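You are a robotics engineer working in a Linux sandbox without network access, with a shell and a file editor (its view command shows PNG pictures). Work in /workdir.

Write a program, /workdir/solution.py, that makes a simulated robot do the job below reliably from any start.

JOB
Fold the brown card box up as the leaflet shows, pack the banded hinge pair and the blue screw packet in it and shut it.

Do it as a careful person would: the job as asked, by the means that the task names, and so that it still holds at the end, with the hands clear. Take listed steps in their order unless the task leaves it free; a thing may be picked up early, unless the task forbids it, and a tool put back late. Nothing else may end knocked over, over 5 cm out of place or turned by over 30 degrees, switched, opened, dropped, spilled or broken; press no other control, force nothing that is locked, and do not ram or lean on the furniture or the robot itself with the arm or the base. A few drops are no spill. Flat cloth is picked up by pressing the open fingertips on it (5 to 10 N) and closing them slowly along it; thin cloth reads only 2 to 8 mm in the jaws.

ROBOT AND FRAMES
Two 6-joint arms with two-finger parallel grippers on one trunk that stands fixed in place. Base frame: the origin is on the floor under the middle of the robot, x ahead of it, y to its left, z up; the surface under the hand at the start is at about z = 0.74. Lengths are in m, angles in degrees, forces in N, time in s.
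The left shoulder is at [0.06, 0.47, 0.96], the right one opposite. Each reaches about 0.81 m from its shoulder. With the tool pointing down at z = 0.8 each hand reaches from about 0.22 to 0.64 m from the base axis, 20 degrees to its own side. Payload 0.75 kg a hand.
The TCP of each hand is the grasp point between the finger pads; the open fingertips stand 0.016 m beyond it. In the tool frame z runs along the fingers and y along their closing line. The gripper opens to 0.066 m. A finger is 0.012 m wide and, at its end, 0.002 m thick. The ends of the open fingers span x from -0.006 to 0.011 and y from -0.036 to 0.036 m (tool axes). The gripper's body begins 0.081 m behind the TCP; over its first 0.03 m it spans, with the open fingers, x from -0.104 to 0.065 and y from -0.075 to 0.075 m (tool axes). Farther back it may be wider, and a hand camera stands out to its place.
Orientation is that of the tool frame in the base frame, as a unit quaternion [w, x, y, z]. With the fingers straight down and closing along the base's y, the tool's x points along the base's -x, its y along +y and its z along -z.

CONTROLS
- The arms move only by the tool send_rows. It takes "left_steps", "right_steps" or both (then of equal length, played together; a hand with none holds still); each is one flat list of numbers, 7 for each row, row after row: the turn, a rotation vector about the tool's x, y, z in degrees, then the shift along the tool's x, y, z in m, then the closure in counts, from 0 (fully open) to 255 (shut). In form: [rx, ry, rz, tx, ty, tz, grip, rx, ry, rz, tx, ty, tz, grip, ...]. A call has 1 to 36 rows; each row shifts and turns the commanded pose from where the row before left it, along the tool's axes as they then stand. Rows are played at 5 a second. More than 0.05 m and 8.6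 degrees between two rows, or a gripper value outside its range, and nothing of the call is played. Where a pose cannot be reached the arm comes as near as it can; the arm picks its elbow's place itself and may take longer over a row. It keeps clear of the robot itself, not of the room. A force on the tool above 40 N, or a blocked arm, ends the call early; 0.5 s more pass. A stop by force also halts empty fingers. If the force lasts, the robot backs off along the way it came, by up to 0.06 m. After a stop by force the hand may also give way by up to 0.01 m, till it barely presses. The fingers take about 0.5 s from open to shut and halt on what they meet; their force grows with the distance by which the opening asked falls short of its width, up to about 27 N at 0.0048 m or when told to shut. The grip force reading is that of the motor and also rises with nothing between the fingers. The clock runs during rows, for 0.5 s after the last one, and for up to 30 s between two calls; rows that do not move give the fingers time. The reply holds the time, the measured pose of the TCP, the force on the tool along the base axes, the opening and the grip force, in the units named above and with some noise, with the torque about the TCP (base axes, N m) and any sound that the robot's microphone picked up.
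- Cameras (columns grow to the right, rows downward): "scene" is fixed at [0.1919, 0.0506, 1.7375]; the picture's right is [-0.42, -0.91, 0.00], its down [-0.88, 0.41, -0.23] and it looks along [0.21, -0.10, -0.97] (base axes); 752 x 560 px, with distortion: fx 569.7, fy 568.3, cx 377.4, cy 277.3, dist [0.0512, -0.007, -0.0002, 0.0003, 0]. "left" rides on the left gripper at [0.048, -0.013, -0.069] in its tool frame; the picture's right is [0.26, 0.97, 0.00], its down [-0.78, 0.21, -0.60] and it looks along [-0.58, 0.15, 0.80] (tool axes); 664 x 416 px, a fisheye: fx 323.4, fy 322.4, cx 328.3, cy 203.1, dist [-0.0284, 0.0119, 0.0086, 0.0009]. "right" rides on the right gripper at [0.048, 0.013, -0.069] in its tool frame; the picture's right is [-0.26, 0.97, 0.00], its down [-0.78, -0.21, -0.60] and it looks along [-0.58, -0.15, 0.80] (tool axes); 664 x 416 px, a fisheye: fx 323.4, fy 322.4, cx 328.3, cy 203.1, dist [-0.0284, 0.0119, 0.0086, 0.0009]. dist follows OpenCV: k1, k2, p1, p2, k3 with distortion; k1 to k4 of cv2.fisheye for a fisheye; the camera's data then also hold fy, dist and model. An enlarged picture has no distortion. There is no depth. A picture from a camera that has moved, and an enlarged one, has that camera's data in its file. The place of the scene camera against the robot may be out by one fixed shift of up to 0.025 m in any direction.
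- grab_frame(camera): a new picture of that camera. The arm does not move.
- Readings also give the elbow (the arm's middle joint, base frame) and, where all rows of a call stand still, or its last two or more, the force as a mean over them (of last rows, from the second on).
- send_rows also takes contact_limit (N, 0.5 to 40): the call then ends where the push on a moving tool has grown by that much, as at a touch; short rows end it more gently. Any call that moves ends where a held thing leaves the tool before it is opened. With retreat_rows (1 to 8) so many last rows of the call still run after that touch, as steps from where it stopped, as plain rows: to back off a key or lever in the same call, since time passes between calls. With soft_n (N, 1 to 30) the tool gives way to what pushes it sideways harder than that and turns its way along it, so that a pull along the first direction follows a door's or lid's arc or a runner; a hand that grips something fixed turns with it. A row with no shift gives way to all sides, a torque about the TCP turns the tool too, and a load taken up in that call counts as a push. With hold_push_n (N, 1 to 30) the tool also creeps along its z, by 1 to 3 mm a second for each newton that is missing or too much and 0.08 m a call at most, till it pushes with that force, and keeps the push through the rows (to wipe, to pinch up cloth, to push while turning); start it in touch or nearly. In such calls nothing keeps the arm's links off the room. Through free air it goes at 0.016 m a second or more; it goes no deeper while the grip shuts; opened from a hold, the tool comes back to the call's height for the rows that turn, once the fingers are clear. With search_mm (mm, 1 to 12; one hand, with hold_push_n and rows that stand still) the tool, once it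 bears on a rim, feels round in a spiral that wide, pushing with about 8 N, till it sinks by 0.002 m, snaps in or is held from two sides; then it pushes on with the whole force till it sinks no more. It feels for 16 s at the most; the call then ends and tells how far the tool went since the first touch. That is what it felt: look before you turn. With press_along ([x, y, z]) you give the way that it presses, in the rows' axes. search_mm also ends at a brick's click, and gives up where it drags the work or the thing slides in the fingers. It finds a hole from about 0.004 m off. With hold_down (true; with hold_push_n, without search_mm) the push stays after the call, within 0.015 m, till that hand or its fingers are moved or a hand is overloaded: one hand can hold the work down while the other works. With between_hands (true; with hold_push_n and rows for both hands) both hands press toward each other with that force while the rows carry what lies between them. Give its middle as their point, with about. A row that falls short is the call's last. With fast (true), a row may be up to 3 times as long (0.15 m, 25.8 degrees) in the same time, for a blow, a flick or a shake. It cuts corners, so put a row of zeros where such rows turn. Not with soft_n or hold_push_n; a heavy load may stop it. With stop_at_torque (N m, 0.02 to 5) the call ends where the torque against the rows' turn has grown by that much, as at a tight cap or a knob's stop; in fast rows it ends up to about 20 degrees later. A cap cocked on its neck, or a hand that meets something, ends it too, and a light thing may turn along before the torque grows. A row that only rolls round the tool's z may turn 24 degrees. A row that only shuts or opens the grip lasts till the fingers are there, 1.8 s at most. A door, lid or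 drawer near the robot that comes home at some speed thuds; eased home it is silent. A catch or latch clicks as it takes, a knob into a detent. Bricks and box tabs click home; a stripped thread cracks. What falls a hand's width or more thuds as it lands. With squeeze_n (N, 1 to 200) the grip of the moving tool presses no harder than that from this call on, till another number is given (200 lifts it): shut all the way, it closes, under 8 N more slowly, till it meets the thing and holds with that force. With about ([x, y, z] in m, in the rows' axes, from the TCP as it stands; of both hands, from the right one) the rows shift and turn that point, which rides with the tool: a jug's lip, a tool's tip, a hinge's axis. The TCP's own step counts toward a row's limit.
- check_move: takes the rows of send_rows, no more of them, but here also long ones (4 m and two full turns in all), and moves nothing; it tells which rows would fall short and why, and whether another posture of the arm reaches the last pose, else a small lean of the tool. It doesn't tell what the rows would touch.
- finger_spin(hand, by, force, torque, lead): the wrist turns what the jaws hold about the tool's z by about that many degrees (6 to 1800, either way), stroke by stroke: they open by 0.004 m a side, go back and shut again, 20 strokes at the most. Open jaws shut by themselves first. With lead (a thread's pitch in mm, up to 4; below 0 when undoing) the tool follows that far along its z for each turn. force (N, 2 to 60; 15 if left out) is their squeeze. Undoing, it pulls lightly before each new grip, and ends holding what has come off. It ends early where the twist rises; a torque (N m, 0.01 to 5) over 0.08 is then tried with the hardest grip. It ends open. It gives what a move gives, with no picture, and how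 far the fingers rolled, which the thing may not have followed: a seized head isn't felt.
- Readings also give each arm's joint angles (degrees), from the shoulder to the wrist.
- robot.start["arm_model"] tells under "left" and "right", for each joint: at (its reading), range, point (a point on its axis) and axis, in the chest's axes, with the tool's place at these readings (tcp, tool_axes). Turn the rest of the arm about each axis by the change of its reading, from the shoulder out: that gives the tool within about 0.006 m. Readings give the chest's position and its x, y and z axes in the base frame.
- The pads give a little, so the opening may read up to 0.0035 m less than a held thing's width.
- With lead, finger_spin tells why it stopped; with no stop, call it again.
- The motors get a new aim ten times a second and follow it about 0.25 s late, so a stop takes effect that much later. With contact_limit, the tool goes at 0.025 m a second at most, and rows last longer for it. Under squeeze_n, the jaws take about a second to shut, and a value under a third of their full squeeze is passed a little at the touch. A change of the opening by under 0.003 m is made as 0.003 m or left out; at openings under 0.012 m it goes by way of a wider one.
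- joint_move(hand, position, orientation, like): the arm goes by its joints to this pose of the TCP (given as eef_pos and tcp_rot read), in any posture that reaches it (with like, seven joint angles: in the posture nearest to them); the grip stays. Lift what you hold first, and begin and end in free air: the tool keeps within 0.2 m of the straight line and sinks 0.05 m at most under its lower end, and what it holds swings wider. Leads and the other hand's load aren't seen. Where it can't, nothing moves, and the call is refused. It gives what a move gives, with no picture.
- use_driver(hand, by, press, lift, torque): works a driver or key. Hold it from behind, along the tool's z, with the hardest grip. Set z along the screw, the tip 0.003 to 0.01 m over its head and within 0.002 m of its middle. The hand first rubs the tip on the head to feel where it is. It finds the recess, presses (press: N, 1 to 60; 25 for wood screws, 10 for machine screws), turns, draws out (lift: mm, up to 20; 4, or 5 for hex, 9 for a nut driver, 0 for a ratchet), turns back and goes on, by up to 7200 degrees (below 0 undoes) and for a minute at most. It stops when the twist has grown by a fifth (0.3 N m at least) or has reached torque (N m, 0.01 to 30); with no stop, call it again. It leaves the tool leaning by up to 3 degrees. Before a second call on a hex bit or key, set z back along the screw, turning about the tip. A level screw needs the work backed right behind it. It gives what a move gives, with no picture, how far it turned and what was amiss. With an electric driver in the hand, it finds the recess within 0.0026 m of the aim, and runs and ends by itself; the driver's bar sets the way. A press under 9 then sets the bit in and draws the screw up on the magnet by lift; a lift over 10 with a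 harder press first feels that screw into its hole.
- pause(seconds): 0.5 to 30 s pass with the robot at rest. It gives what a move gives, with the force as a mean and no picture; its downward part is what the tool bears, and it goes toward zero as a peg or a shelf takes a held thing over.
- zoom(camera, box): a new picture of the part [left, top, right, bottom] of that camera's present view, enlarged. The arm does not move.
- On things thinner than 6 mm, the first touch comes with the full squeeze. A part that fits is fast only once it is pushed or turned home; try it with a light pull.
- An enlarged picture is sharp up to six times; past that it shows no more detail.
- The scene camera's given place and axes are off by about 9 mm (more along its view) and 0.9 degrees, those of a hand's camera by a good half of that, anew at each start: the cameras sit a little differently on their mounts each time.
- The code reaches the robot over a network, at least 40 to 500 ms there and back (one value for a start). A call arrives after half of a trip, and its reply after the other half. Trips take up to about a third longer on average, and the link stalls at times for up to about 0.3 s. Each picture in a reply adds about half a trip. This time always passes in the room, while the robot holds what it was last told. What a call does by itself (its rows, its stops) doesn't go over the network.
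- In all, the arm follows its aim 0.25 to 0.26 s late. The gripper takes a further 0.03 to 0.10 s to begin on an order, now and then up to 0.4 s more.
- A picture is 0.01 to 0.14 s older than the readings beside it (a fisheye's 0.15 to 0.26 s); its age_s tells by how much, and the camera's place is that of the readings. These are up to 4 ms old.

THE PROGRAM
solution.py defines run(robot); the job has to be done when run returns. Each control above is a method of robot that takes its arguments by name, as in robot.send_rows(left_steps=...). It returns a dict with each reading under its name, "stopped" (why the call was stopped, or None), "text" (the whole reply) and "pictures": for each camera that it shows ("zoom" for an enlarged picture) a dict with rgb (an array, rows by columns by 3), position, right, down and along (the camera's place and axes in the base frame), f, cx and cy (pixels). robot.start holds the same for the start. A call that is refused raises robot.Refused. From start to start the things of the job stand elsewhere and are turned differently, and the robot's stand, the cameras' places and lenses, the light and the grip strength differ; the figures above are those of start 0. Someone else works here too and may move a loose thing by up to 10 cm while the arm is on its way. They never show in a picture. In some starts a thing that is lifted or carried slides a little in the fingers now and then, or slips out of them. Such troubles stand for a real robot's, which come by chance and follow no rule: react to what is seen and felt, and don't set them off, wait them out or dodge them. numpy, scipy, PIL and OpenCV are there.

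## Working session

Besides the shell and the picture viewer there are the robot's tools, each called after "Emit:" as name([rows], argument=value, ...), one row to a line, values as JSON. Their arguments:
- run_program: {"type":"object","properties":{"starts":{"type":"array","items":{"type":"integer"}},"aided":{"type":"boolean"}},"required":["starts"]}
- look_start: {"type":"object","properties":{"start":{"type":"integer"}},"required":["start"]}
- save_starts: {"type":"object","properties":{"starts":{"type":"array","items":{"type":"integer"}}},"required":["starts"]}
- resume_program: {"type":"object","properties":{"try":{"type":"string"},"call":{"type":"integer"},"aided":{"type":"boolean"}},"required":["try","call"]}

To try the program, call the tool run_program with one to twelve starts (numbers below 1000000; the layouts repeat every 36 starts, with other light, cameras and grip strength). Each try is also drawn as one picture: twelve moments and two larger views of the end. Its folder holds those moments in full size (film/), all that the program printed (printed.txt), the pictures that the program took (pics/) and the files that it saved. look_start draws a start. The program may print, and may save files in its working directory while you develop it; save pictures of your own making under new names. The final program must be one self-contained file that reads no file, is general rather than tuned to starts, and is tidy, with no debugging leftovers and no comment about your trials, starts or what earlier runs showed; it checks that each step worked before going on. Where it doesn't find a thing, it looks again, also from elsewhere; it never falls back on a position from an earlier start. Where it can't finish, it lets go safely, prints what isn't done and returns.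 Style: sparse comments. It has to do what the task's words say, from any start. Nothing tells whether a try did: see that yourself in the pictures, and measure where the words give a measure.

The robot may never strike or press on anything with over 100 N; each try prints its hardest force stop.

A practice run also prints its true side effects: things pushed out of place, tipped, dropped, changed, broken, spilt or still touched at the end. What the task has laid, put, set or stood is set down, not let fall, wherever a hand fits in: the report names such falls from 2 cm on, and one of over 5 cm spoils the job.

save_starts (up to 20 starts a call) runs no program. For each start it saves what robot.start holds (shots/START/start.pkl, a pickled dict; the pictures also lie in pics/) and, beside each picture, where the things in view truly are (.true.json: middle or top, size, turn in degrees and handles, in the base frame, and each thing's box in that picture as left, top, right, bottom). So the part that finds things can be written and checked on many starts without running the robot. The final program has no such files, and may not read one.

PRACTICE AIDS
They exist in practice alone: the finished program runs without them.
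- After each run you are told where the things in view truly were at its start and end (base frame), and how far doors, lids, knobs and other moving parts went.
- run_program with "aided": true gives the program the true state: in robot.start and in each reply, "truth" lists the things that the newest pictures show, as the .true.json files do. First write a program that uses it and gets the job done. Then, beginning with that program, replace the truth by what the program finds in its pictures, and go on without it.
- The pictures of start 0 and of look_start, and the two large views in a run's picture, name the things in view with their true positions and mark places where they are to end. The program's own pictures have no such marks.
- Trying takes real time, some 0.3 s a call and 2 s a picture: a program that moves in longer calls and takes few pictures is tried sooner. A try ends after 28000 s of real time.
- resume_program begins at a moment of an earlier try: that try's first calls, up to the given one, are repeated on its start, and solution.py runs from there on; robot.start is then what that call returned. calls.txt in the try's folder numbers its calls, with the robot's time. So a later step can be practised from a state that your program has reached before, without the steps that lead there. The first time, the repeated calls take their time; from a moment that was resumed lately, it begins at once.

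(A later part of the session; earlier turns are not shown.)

```bash
cd /workdir; cat src/e_fold.py
```

```text
# ---------------------------------------------------------------- folding

# Panels that one hand lifts off the table: their width, and how far behind the crease the inner finger stands to press them over.
WIDTH = {'side': 50, 'wing': 42, 'flap': 41.2, 'wall': 46.7}
FRONT = ('front wall', 'wall top', 'inner wall')
SPRUNG, LOCKED = dict(zip(FRONT, (55, 40, 65))), dict(zip(FRONT, (90, 80, 100)))
# As the inner wall is rolled over: the angles of the wall's top and of the inner wall, and how far out on that the finger lies.
ROLL = (6, 24, 34), (14, 42, 33), (26, 56, 30), (36, 78, 27), (40, 98, 28), (46, 112, 29), (56, 118, 30)
# Where two hands may press on the blank to turn it: near corners, so that each load bears right under its finger.
SPOTS = symmetric((60, 130), (56, -118), (120, 56), (120, -56), (112, 220))


def over_front(lean):
    """The right hand astride the front wall; it also leans to the side, away from where its wrist would lock."""
    return rx(lean) @ tool(0, np.interp(lean, (8, 34), (18, -4)))


class Folder(Looker):
    """The single moves of folding. Ways are given in the box's frame."""

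    def at(self, *way, **more):
        return self.box.way(*way, **more)

    def come(self, hand, way, over, short=7):
        idle = self.arms[other(hand)].way.tip[2] > TABLE + 200
        self.swing(**{hand: shifted(way, over)}, **{other(hand): PARKED[other(hand)]} if idle else {})
        self.move(hand, shifted(way, over * short / norm(over)), speed=13)
        if self.miss(hand) @ over > 10 * norm(over):
            raise Upset(f'the {hand} hand has landed on something')
        self.settle(hand)

    def leave(self, hand, by=Z * 90):
        way = relaxed(self.arms[hand].way)
        self.move(hand, way, shifted(way, by), speed=15, rows=2)

    def back_out(self):
        """Lets go, and draws each hand that is at work back along its fingers."""
        for hand, arm in self.arms.items():
            way = relaxed(arm.way)._replace(gap=min(self.gap(hand) + 12, OPEN))
            if way.tip[2] < TABLE + 200:
                for goal in (way, shifted(way, -45 * way.R[:, 2]), shifted(way, -45 * way.R[:, 2] + 50 * Z)):
                    try:
                        self.move(hand, goal, speed=10, rows=4)
                    except Upset:
                        pass

    def hold(self, hand, spot, R, gap=OPEN, force=20):
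        way = self.at((*spot, CARD + 6 * abs(R[2, 0])), R, gap)
        self.come(hand, way, Z * 90)
        self.move(hand, way, way._replace(force=-force * Z), speed=3, rows=3)

    def tow(self, goal, *hands):
        """Slides the box under the hands that press or grip it."""
        box, twist = self.box, wrap(goal.yaw - self.box.yaw)
        n = 2 + int(norm(goal.point(MIDDLE) - box.point(MIDDLE)) / 8 + abs(twist) / 4)
        ways = {h: self.arms[h].way for h in hands}
        self.play({h: [way._replace(tip=box.toward(goal, t).point(box.local(way.tip)), R=rz(t * twist * (len(hands) == 1)) @ way.R)
                       for t in np.arange(1, n + 1) / n] for h, way in ways.items()})
        self.box = goal
        self.play({h: self.arms[h].line([shifted(self.arms[h].way, -np.clip(self.miss(h), -20, 20) * (1.2, 1.2, 0))], rows=4) for h in hands})

    def slide(self, x, y):
        self.hold('left', (0, 10), tool(-90 - self.box.yaw, 0), force=10)
        self.tow(self.box._replace(x=x, y=y), 'left')
        self.leave('left')

    def swivel(self, goal):
        """Each hand presses on one end of the blank, and together they turn it."""
        box = self.box

        def merit(spots):
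            left, right = (np.array([box.toward(goal, t).point((*spot, 0)) for t in (0, 0.5, 1)]) for spot in spots)
            too_near, too_far = 285 - min(*left[:, 0], *right[:, 0]), max(map(norm, right - self.arms['right'].shoulder)) - 715
            return min(*(left - right)[:, 1], 240) - 3 * max(too_near, 0) - max(too_far, 0) - 0.3 * norm(np.mean(spots, 0))

        spots = max(product(SPOTS, SPOTS), key=merit)
        R = self.arms['right'].leaning([b.point((*spots[1], CARD)) for b in (box, goal)], 6)
        if R is None:
            return self.slide(min(box.x, goal.x), min(box.y, goal.y))
        self.hold('left', spots[0], tool(-90 - box.yaw, 15), 0, 10)
        self.hold('right', spots[1], rz(-box.yaw) @ R, 0, 10)
        self.tow(goal, *HANDS)
        self.leave('right')
        self.leave('left')

    def square_tray(self):
        way = self.at((-20, -68, 28), tool(0, 0), 36)
        self.come('right', way, Z * 70, 0)
        self.move('right', way._replace(gap=0), rows=6, squeeze_n=20)
        self.tow(self.box._replace(yaw=0), 'right')
        self.release()

    def release(self):
        way = relaxed(self.arms['right'].way)
        self.move('right', *[way._replace(gap=gap) for gap in (13, 18, 24, 34)], rows=2)
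        self.leave('right', Z * 70)

    def straddle(self, name):
        """Ways of a hand astride a crease: the inner fingertip stands on the card behind it, and the hand leans about that tip."""
        crease, out = vec(*PANELS[name].crease, 0), vec(*PANELS[name].out, 0)
        upright = tool(-90 if out[0] else 0, 0)

        def way(lean, gap, back, z=CARD, push=18):
            Q = turn(np.cross(out, Z) * lean)
            return self.at(crease - out * back + Z * z + Q @ out * gap / 2, Q @ upright, gap, -push * Z)
        return way, WIDTH[name.split()[-1]]

    def lift_edge(self, name):
        """With both fingertips down, one on the table, the jaws close on the flat panel's edge and roll it up."""
        (astride, width), back = self.straddle(name), 4
        wide, out = width + back + 6, rz(self.box.yaw) @ vec(*PANELS[name].out, 0)

        def level(lean, gap=wide, push=24, pull=0):
            way = astride(lean, gap, back, max(CARD, -gap * sin(lean)) + 0.8, push)
            return way._replace(force=way.force - pull * out)

        lean = -4
        self.come('left', level(lean, push=0), Z * 75)
        self.move('left', level(lean, push=0), level(lean), speed=3, rows=3)
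        for step in range(12):
            on_outer = np.cross(Z, out) @ self.reading['left_moment'] > 0.1
            if on_outer and step:
                break
            lean += -2 if on_outer else 0.6
            self.move('left', level(lean))
        self.move('left', level(lean, wide - 6, pull=4)._replace(gap=wide - 15), rows=5, squeeze_n=9)
        gap = self.gap('left')
        self.move('left', level(8, gap + 1, pull=5)._replace(gap=gap - 9), level(42, gap - 1, pull=5)._replace(gap=width - 10), spin=4)
        self.let_go(astride, 42, back)

    def let_go(self, astride, lean, back):
        gap = self.gap('left')
        self.move('left', astride(lean, gap, back, push=9), rows=2)
        self.move('left', astride(lean - 5, OPEN, back, push=9), rows=int((OPEN - gap) / 4) + 1)
        self.move('left', astride(lean - 5, OPEN, back, push=0), astride(lean - 8, OPEN, back - 2, 9, 0),
                  astride(0, OPEN, back - 2, 11, 0), rows=2)
        self.leave('left')

    def close_in(self, name, back):
        """Sets the outer pad against the raised panel's edge and the inner finger down behind the crease."""
        (astride, width), angle = self.straddle(name), self.box.angle(name)
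        span = width * cos(angle)
        gap = min(span + 1.5 * sin(angle) + back, OPEN)
        first = astride(0, OPEN, OPEN - span - 9, 9, 0)
        self.come('left', first, Z * 80)
        self.move('left', first, astride(0, gap, back + 4, 7, 0), speed=4, rows=2)
        self.move('left', astride(0, gap, back + 4, push=0), astride(0, gap, back + 4), rows=2)
        return lambda lean, gap, behind, *rest, **more: astride(lean, gap, behind + 4, *rest, **more)

    def stroke(self, name):
        """Takes a slightly raised panel by its edge and rolls it farther."""
        width, angle = self.straddle(name)[1], self.box.angle(name)
        back = min(OPEN - width * cos(angle) - 3, 26)
        astride, ways = self.close_in(name, back), []
        for lean in np.linspace(0, 42, 7):
            rise = np.clip((width * sin(angle) - 1.5 * cos(angle) - 1.5 + back * sin(lean) + 1.5 * cos(lean)) / width, 0, 1)
            gap = width * np.sqrt(1 - rise ** 2) + 1.5 * rise + back * cos(lean) - 1.5 * sin(lean)
            if rise >= 0.93 and ways:
                break
            ways.append(astride(lean, gap - 1, back)._replace(gap=gap - 5))
        if rise > 0.85:
            lean = np.clip(lean, 32, 40)
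            ways += [astride(lean, back * cos(lean) + gap, back) for gap in (14, 8, 2)]
        self.move('left', ways[0], *ways, spin=4, speed=3, rows=2, squeeze_n=9)
        self.let_go(astride, lean, back)

    def press_over(self, name, back, top, seconds):
        """Folds a half raised panel far past upright and holds it there, so that it springs back to upright."""
        radius, angle = 0.56 * self.straddle(name)[1], min(self.box.angle(name), 100)
        astride = self.close_in(name, back)

        def arc(a, push=18):
            u, z = radius * cos(a) + 1.5 * sin(a) + back, radius * sin(a) - 1.5 * cos(a) - 1.5
            return astride(atan(z, u), min(np.hypot(u, z), OPEN), back, push=push)

        self.move('left', *map(arc, np.linspace(angle + 8, top, 10)), spin=4, rows=2, squeeze_n=20)
        self.wait(seconds)
        self.move('left', *[arc(a, 11) for a in np.linspace(top, 65, 12)], astride(10, OPEN, back, push=0),
                  astride(10, OPEN, back - 4, 8, 0), astride(0, OPEN, back - 14, 12, 0), astride(0, OPEN, back - 14, 100, 0), speed=14)

    def fold_ear(self, name, start):
        """The fingers fork the ear from wide open about that angle, and swing it in; a pinch tells whether it has come along."""
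        (x, y), end = PANELS[name].crease, PANELS[name].out[1]

        def fork(angle, gap, radius=42):
            out = vec(-np.sign(x) * sin(angle), end * cos(angle), 0)
            azimuth = atan(out[1], out[0])
            return self.at(vec(x, y, 30) + radius * out, tool(azimuth, 20) if x < 0 else tool(azimuth + 180, 0), gap)

        self.come('left', fork(start, 58, 37), Z * 60, 0)
        self.move('left', fork(start + 4, 5), rows=6)
        self.move('left', *[fork(a, 5) for a in np.linspace(start + 16, 158, 13)], spin=7)
        self.wait(12)
        rest = 95 if end > 0 else 86
        self.move('left', *[fork(a, 5) for a in np.linspace(146, rest, 5)], spin=7)
        self.move('left', fork(rest, 0), rows=6, squeeze_n=12)
        if self.gap('left') < 1:
            raise Upset(f'the {name} is not between the fingers')
        if end > 0:
            self.move('left', shifted(fork(rest, 0), -7 * Z)._replace(force=-3 * Z), shifted(fork(rest, 0), -5 * Z), rows=4)
        self.move('left', shifted(fork(rest - 3, 20), -5 * Z * (end > 0)), rows=3)
        self.leave('left', Z * 60)
        self.box = self.box.folded({name: 90})

    def scoop_front(self):
        """One finger slides under the lifted inner wall and raises the whole front."""
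        Q = rx(50)

        def under(radius, angle):
            return self.at(vec(0, -71.6 - radius * cos(angle), 1.5 + radius * sin(angle)) + Q @ Y * OPEN / 2, Q @ tool(0, 0), OPEN)

        self.come('right', under(116, 6), vec(0, -2, 56), 0)
        self.move('right', under(108, 1.8), under(78, 2.5), speed=4)
        self.move('right', under(74, 11), under(71, 22), under(69, 35), speed=5)
        self.move('right', under(68, 50), under(67, 65), under(67, 80), under(67, 94), speed=8)
        self.wait(8)
        self.move('right', under(74, 80), under(78, 55), under(85, 40), under(120, 35), under(140, 50), speed=12)

    def rolling(self, wall, top, inner, out, push=0, clear=1):
        """The upper fingertip lies on the inner wall, and the lower one stays just clear of the front wall."""
        t = wall + top + inner
        y = -71.6 - 50.1 * cos(wall) - 6.6 * cos(wall + top) - out * cos(t) - 2.5 * sin(t)
        z = 1.5 + 50.1 * sin(wall) + 6.6 * sin(wall + top) + out * sin(t) - 2.5 * cos(t)
        lean = np.clip((268 - t) * 0.62, 3, 46)
        gap = max((y + 73.1 + np.interp(t, (190, 224, 250), (7 * clear, 3 * clear, -1))) / cos(lean), 30 * (t < 180))
        return self.at(vec(-44, y, z) - rx(lean) @ Y * gap / 2, over_front(lean), gap, (0, 0, push * min(cos(t), 0)))

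    def roll_front(self):
        """Stands the front wall up and rolls the inner wall over it."""
        wall, top, inner = map(self.box.angle, FRONT)
        self.come('right', self.rolling(max(wall - 23, 15), top, inner, 28), vec(0, -6, 62), 0)
        self.move('right', *[self.rolling(a, top + 1, inner + 2, 32) for a in np.linspace(wall - 10, 85, 6)], speed=7)
        self.box = self.box.folded(SPRUNG)
        for stage in ROLL:
            self.move('right', self.rolling(87 + 2 * (stage[0] > 30), *stage, 6), speed=3, spin=3, squeeze_n=200)

    def roll_again(self):
        """Once rolled, the inner wall hangs over: the lower finger has to stand the front wall up."""
        def behind(wall):
            return self.at(vec(-44, -71.6 - 28 * cos(wall) - 2 * sin(wall), 1.5 + 28 * sin(wall) - 2 * cos(wall)) + rx(50) @ Y * OPEN / 2,
                           over_front(50), OPEN)

        self.come('right', behind(25), vec(0, -45, 40), 0)
        self.move('right', *map(behind, (45, 65, 86)), speed=4)
        for top, inner, out in ROLL[2:]:
            self.move('right', self.rolling(88, top, inner, out + 4, 6, 0), speed=3, spin=3, squeeze_n=200)

    def pinch_front(self):
        """Pinches the two walls together low down, where that leaves the ridge free."""
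        def astride(z, gap):
            return self.at((-44, -73.3 + max(gap, 11) / 2, z), over_front(3), gap)

        self.move('right', astride(28, 21), astride(17, 21), speed=2, rows=3, squeeze_n=9)
        self.move('right', astride(17, 0), rows=6)
        if self.gap('right') > 12.5:
            self.move('right', astride(17, 0), astride(19, 0)._replace(force=8 * Z), astride(17, 0), rows=7, squeeze_n=200)
        if self.gap('right') < 4:
            raise Upset('the front wall is not in the pinch')

    def lock_front(self):
        """The flat side of the left fingers presses on the ridge until the tabs snap into their slots.

        Easing the pinch lets the ridge sink, and easing the press lets tabs that have landed short slide on."""
        pinch = self.arms['right'].way
        self.leave('left', 40 * Z)
        self.box = self.box._replace(y=self.box.y + self.box.local(self.tip('right')[0])[1] + 69)
        way = self.at((46, -84, 60), tool(-90, 70), 0)
        self.move('left', shifted(way, vec(0, 55, 14)), shifted(way, 9 * Z), speed=12)
        self.settle('left')
        self.move('left', way, speed=3)
        for force, squeeze in (30, 9), (33, 27), (35, 6), (35, 27), (36, 9):
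            self.move('left', shifted(way, -4 * Z)._replace(force=-force * Z), rows=9)
            if 'click' not in self.heard:
                self.move('right', *[pinch._replace(gap=gap) for gap in (14, 14, 0, 0)], rows=4, squeeze_n=squeeze)
            self.move('left', way, rows=5)
            if 'click' in self.heard:
                self.box = self.box.folded(LOCKED)
                break
        self.move('left', shifted(way, 10 * Z), shifted(way, vec(0, 55, 25)), speed=12, rows=2)
        self.leave('left', vec(0, 40, 60))
        self.release()

    def lift_lid(self):
        """Takes the lid by its flap and bends the back wall up."""
        flap = min(self.box.angle('flap'), 66)

        def grip(wall, lid, bend, gap, out=16):
            slope = wall + lid
            tip = vec(35, 71.6 + 50 * cos(wall) + 132.9 * cos(slope) + out * cos(slope + bend),
                      1.5 + 50 * sin(wall) + 132.9 * sin(slope) + out * sin(slope + bend))
            return self.at(tip, rx(slope + bend - 90) @ tool(0, 0), gap)

        first = self.box.angle('back wall'), self.box.angle('lid'), flap
        self.come('left', grip(*first, 36), grip(*first, 36, 95).tip - grip(*first, 36).tip, 0)
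        self.move('left', grip(*first, 0), rows=6, squeeze_n=12)
        self.move('left', *[grip(wall, min(wall / 4, 6), flap - wall / 3.5, 0) for wall in np.linspace(first[0], 77, 9)], speed=12, spin=4)
        self.wait(5)
        self.move('left', *[grip(wall, wall / 14, flap - wall / 5, 0) for wall in (65, 55, 42)], speed=12, spin=4)
        self.move('left', grip(40, 2, flap - 8, 24), rows=4)
        self.move('left', grip(38, 2, flap - 8, 24, 70), speed=12)
        self.box = self.box.folded({'back wall': 36, 'lid': 3, 'flap': flap - 8})

    def behind_lid(self, wall, lid, push=0, forward=0):
        """The upper finger lies on the lid's outside and the lower one behind the back wall."""
        slope = wall + lid
        r = np.interp(slope, (40, 90, 150), (64, 50, 54))
        y, z = 71.6 + 50 * cos(wall) + r * cos(slope) + 2.5 * sin(slope), 1.5 + 50 * sin(wall) + r * sin(slope) - 2.5 * cos(slope)
        lean = np.interp(slope, (40, 90, 125, 155, 180), (72, 52, 48, 36, 24))
        gap = np.clip((np.interp(slope, (80, 110, 152, 165), (73.5, 105, 90, 73.5)) - y) / cos(lean), 6, OPEN)
        return self.at(vec(0, y, z) + rx(-lean) @ Y * gap / 2, rx(-lean) @ tool(0, 0), gap, (0, -push * sin(slope) - forward, push * cos(slope)))

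    def lid_over(self):
        """The left hand brings the lid over, while the right one keeps the box from sliding."""
        wall, lid = self.box.angle('back wall'), self.box.angle('lid')
        self.come('right', self.at((0, -84, 40), tool(90, 44), 50), vec(0, -6, 90), 0)
        self.box = self.box._replace(y=max(self.box.y + 5, 92), yaw=0)
        self.move('right', self.at((0, -77, 38), tool(90, 44), 50), speed=3)
        way = self.behind_lid(wall - 3, lid - 8)
        self.swing(left=shifted(way, vec(0, 125, 75)))
        self.move('left', shifted(way, vec(0, 100, 35)), way, speed=12)
        self.move('left', *[self.behind_lid(wall + (90 - wall) * t, lid + 8 * t, 2) for t in np.linspace(0, 1, 6)], speed=7, spin=3)
        self.move('left', *[self.behind_lid(91, a, 5, 2) for a in (20, 30, 38, 45, 50, 56) if a > min(lid + 8, 50)], speed=4, spin=3, squeeze_n=12)
        self.move('right', shifted(self.arms['right'].way, vec(0, -40, 25)), speed=8)
        self.move('left', self.behind_lid(91, 63, 5, 2), speed=3)

    def tuck(self):
        """The right fingertips bend the flap in behind the front wall, and the left hand shuts the lid on it."""
        def on_flap(slope, bend, push=0, down=27):
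            a = bend - slope
            tip = vec(0, 71.6 - 132.9 * cos(slope) - down * cos(a) - 4.5 * sin(a), 51.6 + 132.9 * sin(slope) - down * sin(a) + 4.5 * cos(a))
            return self.at(tip, tool(90, 50), 50, (0, push, 0))

        flap = self.box.angle('flap')
        way = on_flap(30, flap - 15)
        self.move('right', shifted(way, vec(0, -35, 5)), way, speed=8)
        self.settle('right')
        self.move('right', on_flap(30, flap, 1), on_flap(30, flap + 15, 3), on_flap(26, 85, 5), on_flap(25, 97, 6), on_flap(24, 107, 6), speed=3)
        self.play({'right': self.arms['right'].line([on_flap(19, 106, 6, 26), on_flap(15, 104, 6, 25)], rows=5),
                   'left': self.arms['left'].line([self.behind_lid(91, 74, 5, 4)], rows=10)})
        self.move('left', self.behind_lid(91, 78, 7, 2), speed=3)
        self.move('right', shifted(relaxed(self.arms['right'].way), vec(0, -25, 6)), speed=6)
        self.move('left', self.behind_lid(91, 90, 7), speed=3, spin=2)
        self.wait(20)
        self.leave('left', vec(0, 25, 50))
        self.leave('right', vec(0, -15, 50))
        self.box = self.box.folded({'back wall': 90, 'lid': 90, 'flap': 90})
```

```bash
cd /workdir; cat src/f_items.py
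```

```text
# ---------------------------------------------------------------- the things to pack

# The mark is the part that has a colour of its own: the hinge pair's band, and all of the packet.
Kind = namedtuple('Kind', 'name length width height mark')
HINGE, PACKET = Kind('hinge pair', 123, 43, 18, 56), Kind('screw packet', 72, 42, 22, 72)
MAP_LOW, MAP_HIGH, CELL = vec(170, -470), vec(760, 330), 1.5
TABLE_MIDDLE = vec(*product((290, 580), (-330, 330)))
# The part of the table that the box and the hands need for folding.
WORK_LOW, WORK_HIGH = vec(235, -38), vec(522, 500)
GRIP_HEIGHT, CARRY_HEIGHT, TALLEST = 3, 72, 135
# How the hand may stand on a thing, most upright first: which way round, its lean along the thing, and its lean across it.
POSTURES = sorted(product((0, 180), range(-54, 55, 6), range(-12, 13, 4)), key=lambda p: abs(p[1]) + 3 * abs(p[2]))


class Item(namedtuple('Item', 'kind x y yaw')):
    @property
    def origin(self):
        return vec(self.x, self.y, TABLE)

    def footprint(self, ends=0, sides=0):
        a, b = self.kind.length / 2 + ends, self.kind.width / 2 + sides
        return self.origin + vec(*product(np.linspace(-a, a, 17), np.linspace(-b, b, 9), [0])) @ rz(self.yaw).T

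    def grip(self, turned, along, across):
        height = GRIP_HEIGHT + 28 * abs(sin(across)) + 4 * abs(sin(along))
        return Way(self.origin + height * Z, rz(self.yaw) @ rx(across) @ ry(along) @ tool(turned, 0), OPEN)


def cells(points):
    return (np.asarray(points)[:, 1::-1] - MAP_LOW[::-1]) / CELL


def covered(points, like):
    return cv2.fillConvexPoly(np.zeros(like.shape, np.uint8), cv2.convexHull(np.int32(cells(points))), 1)


def edge_directions(image):
    """The edges as complex numbers of twice their normal's angle, and of size 1 where they are clear."""
    slope = np.tensordot((1, 1j), np.gradient(np.log(image)), 1)
    return slope ** 2 / (np.abs(slope) ** 2 + 0.015 ** 2)


def vote(views, height, test):
    """Maps of the plane at that height: its edges, and how far the views agree on each test (-1 to 1, and 0 where none sees)."""
    total, count = 0, 0
    for view in views:
        rgb, warm, known = (view.from_above(image, MAP_LOW, MAP_HIGH, CELL, height) for image in (view.rgb + 1, view.warm, view.known))
        grey = rgb[(known > 0) & (np.abs(warm) < 0.04) & (covered(TABLE_MIDDLE, known) > 0)]
        if len(grey) > 500:
            table, green = np.median(grey, 0), np.maximum(rgb[..., 1], 1)
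            around = cv2.medianBlur(np.uint8(np.where(known, green, table[1]) - 1), 85) + 1.0
            holds, edges = test(*(rgb / table).transpose(2, 0, 1), green / around, warm), edge_directions(green)
            total, count = total + known * np.array([edges.real, edges.imag, *2 * np.float32(holds) - 1]), count + known
    return np.float32(total / np.maximum(count, 1))


def looks_blue(red, green, blue, contrast, warm):
    return [closed(warm < -0.13, 4)] * 2


def looks_banded(red, green, blue, contrast, warm):
    """Paler than what lies around it, and cream or printed on. Card is redder than that."""
    plain = (red < 1.15 * green) & (blue < 1.12 * green)
    cream = plain & (green > 1.06 * blue) & (green > 0.9)
    pale = plain & (contrast > 1.2)
    body = closed(pale | cream, 4)
    return body, body & closed(cream | (body & ~pale), 5)


def looks_bare(red, green, blue, contrast, warm):
    return [(np.abs(warm) < 0.05) & (blue > 0.5) & (blue < 1.6)]


def recognise(views, kind, expected=None):
    """The best match of the thing's colours and outline, or None. Where it is expected, a part in view will do."""
    maps = vote(views, 0.8 * kind.height, looks_banded if kind is HINGE else looks_blue)
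    best, half = (0.98 if len(views) == 1 else 0.7, None), 54
    if np.ndim(maps) < 3:
        return None
    x, y = CELL * np.mgrid[-half:half + 1, -half:half + 1]
    places = MAP_LOW + CELL * (half + np.indices(np.subtract(maps.shape[1:], 2 * half)).transpose(1, 2, 0))
    bonus = 0.25 * (np.linalg.norm(places - expected[1:3], axis=2) < 25) if expected else 0
    for yaw in range(0, 180, 2):
        along, across = np.abs(x * cos(yaw) + y * sin(yaw)), np.abs(y * cos(yaw) - x * sin(yaw))
        mark, body, halo = ((along < length / 2 + rim) & (across < kind.width / 2 + rim)
                            for length, rim in ((kind.mark, 0), (kind.length, 0), (kind.length, 9)))
        sides = np.exp(-(across - kind.width / 2) ** 2 / 8) * (along < kind.length / 2)
        ends = sum(np.exp(-(along - length / 2) ** 2 / 8) for length in (kind.length, kind.mark)) * (across < kind.width / 2)
        edges = (ends - sides) / np.sum(ends + sides)
        patterns = edges * cos(2 * yaw), edges * sin(2 * yaw), *((mark / mark.sum() - a / a.sum()) / 4 for a in (halo & ~body, halo & ~mark))
        score = bonus + sum(cv2.matchTemplate(seen, np.float32(pattern), cv2.TM_CCORR) for seen, pattern in zip(maps, patterns))
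        if score.max() > best[0]:
            best = score.max(), Item(kind, *places.reshape(-1, 2)[score.argmax()], yaw)
    return best[1]


class Packer(Folder):
    """Finds the things to pack, and moves them with the right hand."""

    def scan(self):
        """Views of the table beside the box."""
        self.park('left')
        views = []
        for x, y, azimuth in ((470, -30, 75), (400, -130, 10), (500, -200, 25)):
            self.stand(right=self.arms['right'].gaze(vec(x, y, TABLE), tool(azimuth, 0), 400))
            views += [self.view('right'), self.view('scene')]
        return views

    def map_table(self):
        """Finds both things, the bare table, and how far each point is from whatever else stands on it."""
        for _ in range(2):
            views = self.scan()
            self.items = {kind: recognise(views, kind) for kind in (HINGE, PACKET)}
            if all(self.items.values()):
                break
        else:
            raise Failed('the things to pack are not found')
        votes = vote(views, 0, looks_bare)[-1]
        self.bare = closed((votes > -0.3) & (votes != 0), 3)
        self.bare |= cv2.dilate(self.under_box(self.box), disc(6))
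        for item in self.items.values():
            self.bare |= covered(item.footprint(12, 12), self.bare)
        front_edge = np.argmax(self.bare[:, 50:220].mean(1) > 0.4)
        foreign = (self.bare == 0) & (votes < 0)
        foreign[:front_edge + 6], self.bare[:front_edge] = False, 0
        standing = cv2.erode(closed(foreign, 10), disc(14))
        self.room = CELL * cv2.distanceTransform(1 - standing, cv2.DIST_L2, 5)

    def under_box(self, box):
        return np.bitwise_or.reduce([covered(corners, self.bare) for corners in box.place(CORNERS).values()])

    def find(self, kind):
        """Looks closely where the thing was last, and all over the table if it is not there."""
        arm, item = self.arms['right'], self.items[kind]
        for _ in range(3):
            azimuth = 10 if self.in_box(item) else atan(*(item.origin - arm.shoulder)[1::-1])
            ways = (arm.gaze(item.origin, tool(azimuth, tilt), 290) for tilt in range(0, 41, 5))
            self.stand(right=next((way for way in ways if arm.reaches(*way[:2])), PARKED['right']))
            seen = recognise([self.view('right')], kind, item)
            if seen and norm(seen.origin - item.origin) < 25:
                self.items[kind] = seen
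                return seen
            item = seen or recognise(self.scan(), kind) or item
        raise Failed(f'the {kind.name} is not found')

    def in_box(self, item):
        return bool(np.all(np.abs(self.box.local(item.footprint())[:, :2]) < (93, 77)))

    def clearance(self, way, hand='right'):
        """How far the hand stays from the table, the tray and whatever else stands there; very low where it does not reach."""
        arm = self.arms[hand]
        if not arm.reaches(way.tip, way.R):
            return -99
        balls = arm.balls(arm.solve(way))
        others = np.hypot(sample(self.room, cells(balls)), np.maximum(balls[:, 2] - TABLE - TALLEST, 0))
        walls = 55 if self.box.angle('far side') else CARD
        tray = np.linalg.norm(np.maximum(np.abs(self.box.local(balls[:, :3])) - (88, 73, walls), 0), axis=1)
        return min(np.min(np.minimum(others, tray) - balls[:, 3]), np.min(balls[2:, 2] - balls[2:, 3]) - TABLE - 8, 40)

    def ease(self, item, posture):
        way = item.grip(*posture)
        return min(self.clearance(way), self.clearance(shifted(way, (CARRY_HEIGHT + 15) * Z)))

    def upright(self, item, least=-6):
        """The upright posture that keeps best clear, or None where there is none."""
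        postures = [p for p in POSTURES[:2] if self.ease(item, p) > least and -135 < wrap(item.yaw + p[0]) < 170]
        return max(postures, key=lambda p: self.ease(item, p) + 5 * cos(item.yaw + p[0] - 45), default=None)

    def free_table(self, item):
        rest = self.items[PACKET if item.kind is HINGE else HINGE]
        return self.bare & (1 - covered(rest.footprint(6, 17), self.bare)) & (1 - self.under_box(self.box))

    def free_spots(self, item, keep_out, turns):
        """Places on the bare table where the thing is out of the way and the fingers fit beside it, nearest first."""
        free = self.free_table(item)
        goals = [Item(item.kind, x, y, item.yaw + a) for x, y, a in product(range(268, 620, 8), range(-400, 60, 8), turns)]
        goals.sort(key=lambda goal: norm(goal.origin - item.origin) + abs(goal.yaw - item.yaw) / 2)
        return [goal for goal in goals if sample(free, cells(goal.footprint(6, 17)), 0).all()
                and not sample(keep_out, cells(goal.footprint(8, 20)), 0).any()]

    def handy(self, item, least, postures=POSTURES[:2]):
        """Whether the thing could be gripped there, with reach to spare."""
        farther = item._replace(x=item.x + 9, y=item.y + 9)
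        return any(self.ease(item, posture) > least and self.ease(farther, posture) > -99 for posture in postures)

    def passable(self, item, goal, posture, least):
        stations = [Item(item.kind, *p) for p in np.linspace(item[1:], goal[1:], 9)]
        return all(self.clearance(shifted(at.grip(*posture), CARRY_HEIGHT * Z)) > least
                   and sample(self.room, cells(at.footprint())).min() > 0 for at in stations[1:])

    def shift(self, item, keep_out):
        """Carries the thing to a free place where an upright hand can take it."""
        spots = self.free_spots(item, keep_out, range(-90, 91, 15))
        for least in (14, 5, -6):
            postures = [posture for posture in POSTURES if self.ease(item, posture) > least][:5]
            for goal in (goal for goal in spots if postures and self.handy(goal, least)):
                for posture in postures:
                    if self.ease(goal, posture) > least and self.passable(item, goal, posture, least):
                        return self.carry(item, posture, goal, goal.grip(*posture))
        self.draw_near(item)

    def pressing_ways(self, hand, item, goal):
        """Ways that press on the thing's top, as upright as the reach allows, and keep clear all the way to the goal; or None."""
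        arm, tips = self.arms[hand], np.linspace(item.origin, goal.origin, 7) + item.kind.height * Z
        for skew in (0, -15, 15, -30, 30, -45):
            tools = [arm.leaning([tip], 0, 57, skew) for tip in tips]
            if all(R is not None for R in tools):
                ways = [Way(tip + 6 * norm(R[:2, 2]) * Z, R, 16, -(8 if item.kind is PACKET else 20) * Z) for tip, R in zip(tips, tools)]
                if all(self.clearance(way, hand) > 5 for way in ways):
                    return ways

    def draw_near(self, item):
        """Where no grip reaches, a hand presses on the thing and draws it to where one does."""
        goals, free = self.free_spots(item, self.under_box(self.box), [0]), self.free_table(item)
        for postures, hand in product((POSTURES[:2], POSTURES[:50]), HANDS[::-1]):
            for goal in goals if self.pressing_ways(hand, item, item) else []:
                line = cells(np.linspace(item.footprint(), goal.footprint(), 12).reshape(-1, 3))
                if norm(goal.origin - item.origin) > 25 and np.mean(sample(free, line, 0)) > 0.98 and self.handy(goal, 8, postures):
                    ways = self.pressing_ways(hand, item, goal)
                    if ways:
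                        return self.drag(hand, goal, ways)
        raise Upset(f'there is no way to move the {item.kind.name}')

    def drag(self, hand, goal, ways):
        self.park(other(hand))
        self.come(hand, relaxed(ways[0]), Z * 90)
        self.move(hand, relaxed(ways[0]), ways[0], speed=3, rows=3)
        if self.miss(hand)[2] < -7:
            raise Upset(f'the {goal.kind.name} is not under the fingers')
        self.move(hand, *ways[1:], speed=7, spin=3)
        self.move(hand, shifted(ways[-1], -np.clip(self.miss(hand), -20, 20) * (1, 1, 0)), rows=4)
        self.items[goal.kind] = goal
        self.leave(hand)
        self.park(hand)

    def pick(self, item, posture):
        """Looks at the thing once more from right above, and grips it."""
        self.stand(right=shifted(item.grip(*posture), (CARRY_HEIGHT + 15) * Z), left=PARKED['left'])
        seen = recognise([self.view('right')], item.kind, item) or item
        if norm(seen.origin - item.origin) > 15:
            raise Upset(f'the {item.kind.name} has been moved')
        grip = seen._replace(yaw=item.yaw + wrap(seen.yaw - item.yaw, 180)).grip(*posture)
        self.move('right', shifted(grip, 30 * Z), speed=13)
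        self.settle('right')
        self.move('right', grip, speed=6)
        if self.miss('right')[2] > 7:
            raise Upset('a finger has landed on something')
        self.move('right', grip._replace(gap=0), rows=7, squeeze_n=200)
        if not 14 < self.gap('right') < 50:
            raise Upset(f'the {item.kind.name} is not in the grip')
        return grip

    def carry(self, item, posture, goal, down):
        """Grips the thing, and sets it down at that way."""
        grip, up, down = self.pick(item, posture), CARRY_HEIGHT * Z, down._replace(gap=0)
        width = self.gap('right')
        try:
            for way, speed in ((shifted(grip._replace(gap=0), up), 10), (shifted(down, up), 18), (shifted(down, up), 5), (shifted(down, 9 * Z), 8)):
                self.move('right', way, speed=speed, carrying=True)
                self.settle('right')
                if self.gap('right') < 8:
                    raise Upset(f'the {item.kind.name} has slipped out')
            self.move('right', down._replace(force=-4 * Z), speed=2, rows=5)
            if self.miss('right')[2] > 11:
                raise Upset(f'the {item.kind.name} does not reach the bottom')
        except Upset:
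            self.put_back(grip)
            raise
        self.items[item.kind] = goal
        self.move('right', down._replace(gap=width + 11), rows=5)
        self.leave('right', 90 * Z if abs(down.R[2, 2]) < 0.93 else -100 * down.R[:, 2])

    def put_back(self, grip):
        """Sets what the hand still holds down where it was taken."""
        way = relaxed(self.arms['right'].way)._replace(gap=0)
        if self.gap('right') > 8:
            self.move('right', way._replace(tip=vec(*way.tip[:2], TABLE + CARRY_HEIGHT + 10)),
                      shifted(grip._replace(gap=0), CARRY_HEIGHT * Z), grip._replace(gap=0, force=-4 * Z), speed=8)

    def put_in(self, item, y):
        """Lays the thing along the box; the hand leans as little as its reach allows."""
        ways = (self.at((0, y, CARD + GRIP_HEIGHT + item.kind.width / 2 * sin(lean)), rx(lean) @ tool(0, 0)) for lean in range(0, 21, 2))
        way = next((way for way in ways if self.arms['right'].reaches(way.tip + CARRY_HEIGHT * Z, way.R)), None)
        if way is None:
            raise Upset('the box is out of reach')
        self.carry(item, self.upright(item), Item(item.kind, *way.tip[:2], self.box.yaw), way)
```

```bash
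cd /workdir; cat src/g_job.py; cat dev/drive.py; cat dev/build.py; cat dev/res.py
```

```text
# ---------------------------------------------------------------- the job

def turning_place(yaw):
    return Box(*(vec(350, 170, 0) - rz(yaw) @ MIDDLE)[:2], yaw, {})


class Job(Packer):
    """The steps in their order, each checked by a look and tried again where it has not worked."""

    outer_x = 405

    def attempt(self, *moves):
        try:
            for move in moves:
                move()
        except Upset:
            self.back_out()

    def place(self, x, y):
        for _ in range(12):
            box = self.box
            if abs(box.yaw) > 45:
                self.attempt(lambda: self.swivel(turning_place(box.yaw - np.clip(box.yaw, -40, 40))))
            elif abs(box.yaw) > 5 and box.angle('front wall') < 15:
                self.attempt(lambda: self.swivel(Box(x, y, 0, box.angles)))
            elif norm((box.x - x, box.y - y)) > 12:
                self.attempt(lambda: self.slide(x, y))
            elif abs(box.yaw) > 8 and box.angle('front wall') > 80:
                self.attempt(self.square_tray)
            else:
                return
            self.look()
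        raise Failed('the box does not slide to its place')

    def raise_panel(self, name, x, y, least, *pressing):
        """A small rise is hard to see, so a stroke follows each lift and shows whether it has worked."""
        for step in range(8):
            angle = self.box.angle(name)
            if angle >= least:
                return
            if angle < 28:
                self.place(x + 14 * (step % 3), y)
                self.attempt(lambda: self.lift_edge(name))
                self.box = self.box.folded({name: 19})
                self.look()
            self.attempt(lambda: self.stroke(name) if angle < 55 or not pressing else self.press_over(name, *pressing))
            self.look(name)
        raise Failed(f'the {name} does not stay up')

    def get_ready(self):
        for _ in range(3):
            self.park(*HANDS)
            self.find_blank()
            if self.calibrate():
                return
        raise Failed('the flat box is not found')

    def needed_room(self):
        """What the blank sweeps on its way to the work, and the work itself."""
        room = covered(vec(*product(*zip(WORK_LOW, WORK_HIGH))), self.bare)
        for t in np.linspace(0, 1, 13):
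            box = self.box.toward(Box(410, 178, 0, {}), t) if abs(self.box.yaw) < 45 else turning_place(self.box.yaw * t)
            room |= cv2.dilate(self.under_box(box), disc(3 + round(8 * t)))
        return room

    def clear_way(self):
        """Sets aside the things to pack where they lie in the way of the folding."""
        self.map_table()
        room = self.needed_room()
        for _ in range(7):
            todo = [kind for kind, item in self.items.items() if sample(room, cells(item.footprint(2, 14)), 0).any()]
            if not todo:
                return
            for kind in todo:
                self.attempt(lambda: self.shift(self.find(kind), room))
                self.find(kind)
        raise Failed('there is no room for folding')

    def raise_sides(self):
        self.raise_panel('far side', 400, 178, 80, 40, 154, 30)
        self.raise_panel('near side', self.outer_x, 178, 80, 40, 154, 30)

    def fold_ears(self):
        """Pressing a side over leaves its ears bent back a little; one that is missed is sought farther in."""
        for side, x in (('far', -62), ('near', 62)):
            todo = {f'{side} {end} ear': cycle((-15, -15, 45, 85)) for end in ('front', 'back')}
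            for _ in range(6):
                self.place(398, 180)
                self.attempt(lambda: self.hold('right', (x, -110), tool(90, 45), 20),
                             *[lambda ear=ear: self.fold_ear(ear, next(todo[ear])) for ear in todo], lambda: self.leave('right'))
                self.look()
                todo = {ear: starts for ear, starts in todo.items() if not self.box.angle(ear)}
                if not todo:
                    break
            else:
                raise Failed(f'the {side} ears do not stay in')

    def hold_floor(self):
        self.hold('left', (0, 15), tool(-90, 46), 0)

    def fold_front(self):
        for step in range(6):
            if self.box.angle('inner wall') < 9:
                self.place(398 + 14 * (step % 3), 178)
                self.attempt(lambda: self.lift_edge('inner wall'))
                self.look('inner wall')
                if self.box.angle('inner wall') < 9:
                    continue
            self.place(398, 200)
            self.attempt(self.hold_floor, self.scoop_front, lambda: self.leave('left'))
            self.look('front wall', 'inner wall')
            if self.box.angle('front wall') > 22:
                break
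        else:
            raise Failed('the front wall does not come up')
        self.close_front()

    def close_front(self):
        for _ in range(5):
            self.place(346, 144)
            self.heard = ''
            roll = self.roll_again if self.box.angle('inner wall') > 45 else self.roll_front
            self.attempt(self.hold_floor, roll, self.pinch_front, self.lock_front)
            self.look('front wall')
            if self.box.angle('front wall') > (68 if 'click' in self.heard else 80):
                self.box = self.box.folded(LOCKED)
                return
        raise Failed('the front wall does not lock')

    def crease_lid(self):
        self.raise_panel('flap', 395, 50, 52)
        self.raise_panel('near wing', self.outer_x, 55, 90, 46, 165, 15)
        self.raise_panel('far wing', 385, 55, 90, 46, 165, 15)

    def raise_lid(self):
        self.place(335, 55)
        for _ in range(3):
            self.attempt(lambda: self.hold('right', (-42, 36), tool(35, 19), 0), self.lift_lid, lambda: self.leave('right', Z * 70))
            self.look('back wall')
            if self.box.angle('back wall') > 26:
                return
        raise Failed('the back wall does not stay up')

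    def pack(self):
        for kind in (HINGE, PACKET):
            for _ in range(8):
                self.look()
                item, hinge = self.find(kind), self.items[HINGE]
                if self.in_box(item):
                    break
                if self.upright(item):
                    front = kind is HINGE or self.box.local(hinge.origin)[1] > 10
                    self.attempt(lambda: self.put_in(item, -21 if front else 35))
                else:
                    self.attempt(lambda: self.shift(item, self.under_box(self.box)))
            else:
                raise Failed(f'the {kind.name} is not in the box')

    def shut(self):
        for _ in range(3):
            self.attempt(self.lid_over, self.tuck)
            self.look('back wall', 'lid')
            if self.box.angle('lid') + self.box.angle('back wall') > 172:
                return
        raise Failed('the lid does not stay shut')


STEPS = {
    'find the flat box': Job.get_ready,
    'make room for folding': Job.clear_way,
    'raise the sides': Job.raise_sides,
    'turn the ears in': Job.fold_ears,
    'fold and lock the front wall': Job.fold_front,
    "crease the lid's flap and wings": Job.crease_lid,
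    'raise the back wall': Job.raise_lid,
    'pack the hinge pair and the screw packet': Job.pack,
    'shut the lid': Job.shut}


def run(robot):
    job, todo = Job(robot), list(STEPS)
    try:
        while todo:
            STEPS[todo[0]](job)
            todo.pop(0)
        print('The box is folded, packed and shut.')
    except (Failed, robot.Refused) as trouble:
        job.back_out()
        print(f"Stopped: {trouble}. Not done: {', '.join(todo)}.")
"""Dev only: runs the job with a log of every move, and of the tracker's error against the truth."""
import sys,os,pickle,traceback;sys.path.insert(0,'/workdir/dev')
from aid2 import *
from tape import Count
import prog
LOG=None
def log(*a): print(*a,file=LOG,flush=True)
NAMES={HINGE:'banded hinge pair',PACKET:'blue screw packet'}
class Dev(Job):
    cheat=False;I={};bias=np.zeros(3);said={};seen='';T=None
    def note(s,r):
        super().note(r);s.seen+=r['text']+'\n';s.true(r)
    def true(s,r):
        s.I={**s.I,**{n:t for n,t in truth(r).items() if n in NAMES.values()}};b=true_box(r)
        if b: s.T=b._replace(angles={**(s.T.angles if s.T else {}),**b.angles})
    def play(s,paths,**k):
        try: super().play(paths,**k)
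        except Upset as e: s.seen+='UPSET '+str(e)[:60]+'\n';raise
        finally:
            f=sys._getframe(1)
            while f.f_code.co_name in('move','swing','stand','park','come','leave','survey'): f=f.f_back
            s.say(f'{f.f_code.co_name}/{sys._getframe(1).f_code.co_name[:2]}',*paths)
    def say(s,tag,*hs):
        r=s.reading
        odd=[l.replace('the held thing left the tool; the commanded pose is now the measured one','SLIP').replace('stopped in row','row')[:130] for l in s.seen.split('\n') if l.strip() and not l.startswith(('left_','right_','chest','t:','truth','left joints','right joints','stops so','hardest press'))];s.seen=''
        ch={n:v for n,v in (s.T.angles if s.T else {}).items() if abs(v-s.said.get(n,0))>2};s.said={**s.said,**ch}
        log(s.robot.n,tag,*[f"|{h[0]} e{s.miss(h).round().astype(int).tolist()} F{np.round(r[h+'_wrist_force']).astype(int).tolist()} w{s.gap(h):.0f}/{r[h+'_gripper_force']:.0f}".replace(', ',',') for h in hs],
            *[f'{short(n)}{v:.0f}' for n,v in ch.items()],*([f'@{s.T.x:.0f},{s.T.y:.0f},{s.T.yaw:.1f}'] if s.T else []),*['!'+x for x in odd])
    def view(s,*a,**k):
        v=super().view(*a,**k);s.true(s.robot.last);return v
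    def look(s,*names,**k):
        before=s.box;super().look(*names,**k);T=s.T
        if T is None: log('LOOK',np.array(s.box[:3]),*[f'{short(n)}{s.box.angle(n):.0f}' for n in names]);return
        T=Box(*(s.bias+T[:3]),T.angles);e=np.array(s.box[:3])-T[:3];e[2]=wrap(e[2]);d={n:s.box.angle(n)-T.angle(n) for n in PANELS}
        bad=np.abs(e).max()>6 or any(abs(d[n])>8 for n in names)
        log('LOOK',s.robot.n,'t%.0f'%s.reading['t'],e,*[f'{short(n)}{T.angle(n):.0f}{d[n]:+.0f}' for n in PANELS if n in names or abs(d[n])>12],'BAD'*int(bad),'agree %.2f'%agreement(s.views,s.box)[0])
        s.looks.append((s.robot.n,tuple(before),names,tuple(T)));pickle.dump(s.looks,open('looks.pkl','wb'))
        if s.cheat: s.box=T if bad else s.box.folded({n:T.angle(n) for n in d if abs(d[n])>12})
    def tell(s,tag,it):
        t=s.I.get(NAMES[it.kind]);log(tag,s.robot.n,it.kind.name[:5],np.array(it[1:]),*([np.array(it[1:3])-1000*np.array(t['centre'][:2]),'%.0f'%wrap(it.yaw-t['yaw'],180),'z%.0f tilt%s'%(1000*t['centre'][2],t.get('tilt'))] if t else []))
    def find(s,kind):
        it=super().find(kind);s.tell('FIND',it);return it
    def carry(s,item,posture,goal,down):
        log('CARRY',posture,'to',np.array(goal[1:]),'clear %.0f from %.0f'%(s.clearance(down),s.ease(item,posture)));super().carry(item,posture,goal,down)
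    def drag(s,h,goal,W):
        a,b=W[0],W[-1]
        log('DRAG to',np.array(goal[1:]),'tool z',a.R[:,2],'clear %.0f %.0f'%(s.clearance(a,h),s.clearance(b,h)),h);super().drag(h,goal,W)
    def pick(s,item,posture):
        g=super().pick(item,posture);t=s.I.get(NAMES[item.kind])
        if t: log('PICK moved',(g.tip-item.origin)[:2],'off',(g.tip[:2]-s.bias[:2]-1000*np.array(t['centre'][:2]))@rz(item.yaw)[:2,:2],'w%.0f'%s.gap('right'))
        return g
    def map_table(s):
        super().map_table()
        for it in s.items.values(): s.tell('MAP',it)
        cv2.imwrite('map.png',np.uint8(np.dstack([s.bare*200,s.needed_room()*150,(s.room==0)*255]))[::-1,::-1])
    def attempt(s,*m):
        def wrapped(f):
            try: f()
            except Upset as e: log('ATTEMPT',e);raise
        super().attempt(*[lambda f=f:wrapped(f) for f in m])
STAGES=['get_ready','clear_way','raise_sides','fold_ears','fold_front','crease_lid','raise_lid','pack','shut']
def drive(robot,cls=Dev,last=None,skip=(),extra=None):
    global LOG;LOG=open('log.txt','w');c=Count(robot);j=cls(c);j.looks=[];j.true(c.start);on=c.stage is None
    if not on:
        stage,run=c.stage.split('@');d=pickle.load(open(f'/workdir/runs/{run}/state_{stage}.pkl','rb'));j.__dict__.update(d);j.box=Box(*j.box)
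    try:
        for name in STAGES:
            on=on or name==stage
            if not on or name in skip or not hasattr(j,name): continue
            log('##',name,c.n,'t%.0f'%j.reading['t'])
            if j.box: pickle.dump({**{k:v for k,v in j.__dict__.items() if k not in('robot','views','I','reading','looks','heard')},'box':tuple(j.box)},open(f'state_{name}.pkl','wb'))
            getattr(j,name)()
            if name=='get_ready' and j.T: j.bias=wrap(np.array(j.box[:3])-j.T[:3])
            if name=='get_ready': log('CAL',np.round(j.fits,2).tolist(),np.array(j.box[:3])-j.T[:3] if j.T else '','\n',j.x[3:16],'\n',j.x[16:29],'\n',j.x[29:])
            if name==last: break
        if extra: extra(j)
        print('DONE',name,'t%.0f'%j.reading['t'])
    except Failed as e: print('FAILED',name,e);log('FAILED',name,e)
    except Exception: print(traceback.format_exc()[-900:])
import glob
def source(): return '\n\n'.join(open(f).read() for f in sorted(glob.glob('/workdir/src/*.py')))
if __name__=='__main__':
    import sys
    open(sys.argv[1] if len(sys.argv)>1 else '/workdir/dev/prog.py','w').write(source())
"""res.py stage@run:call ... writes resume.txt"""
import sys;from tape import load
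o=open('/workdir/dev/resume.txt','w')
for a in sys.argv[1:]:
    k,n=a.split(':');T=load(k.split('@')[1]);print(k,n,next(r[2]['t'] for r in T[int(n)::-1] if 't' in r[2]),T[int(n)][0],file=o)
o.close();print(open('/workdir/dev/resume.txt').read())
```

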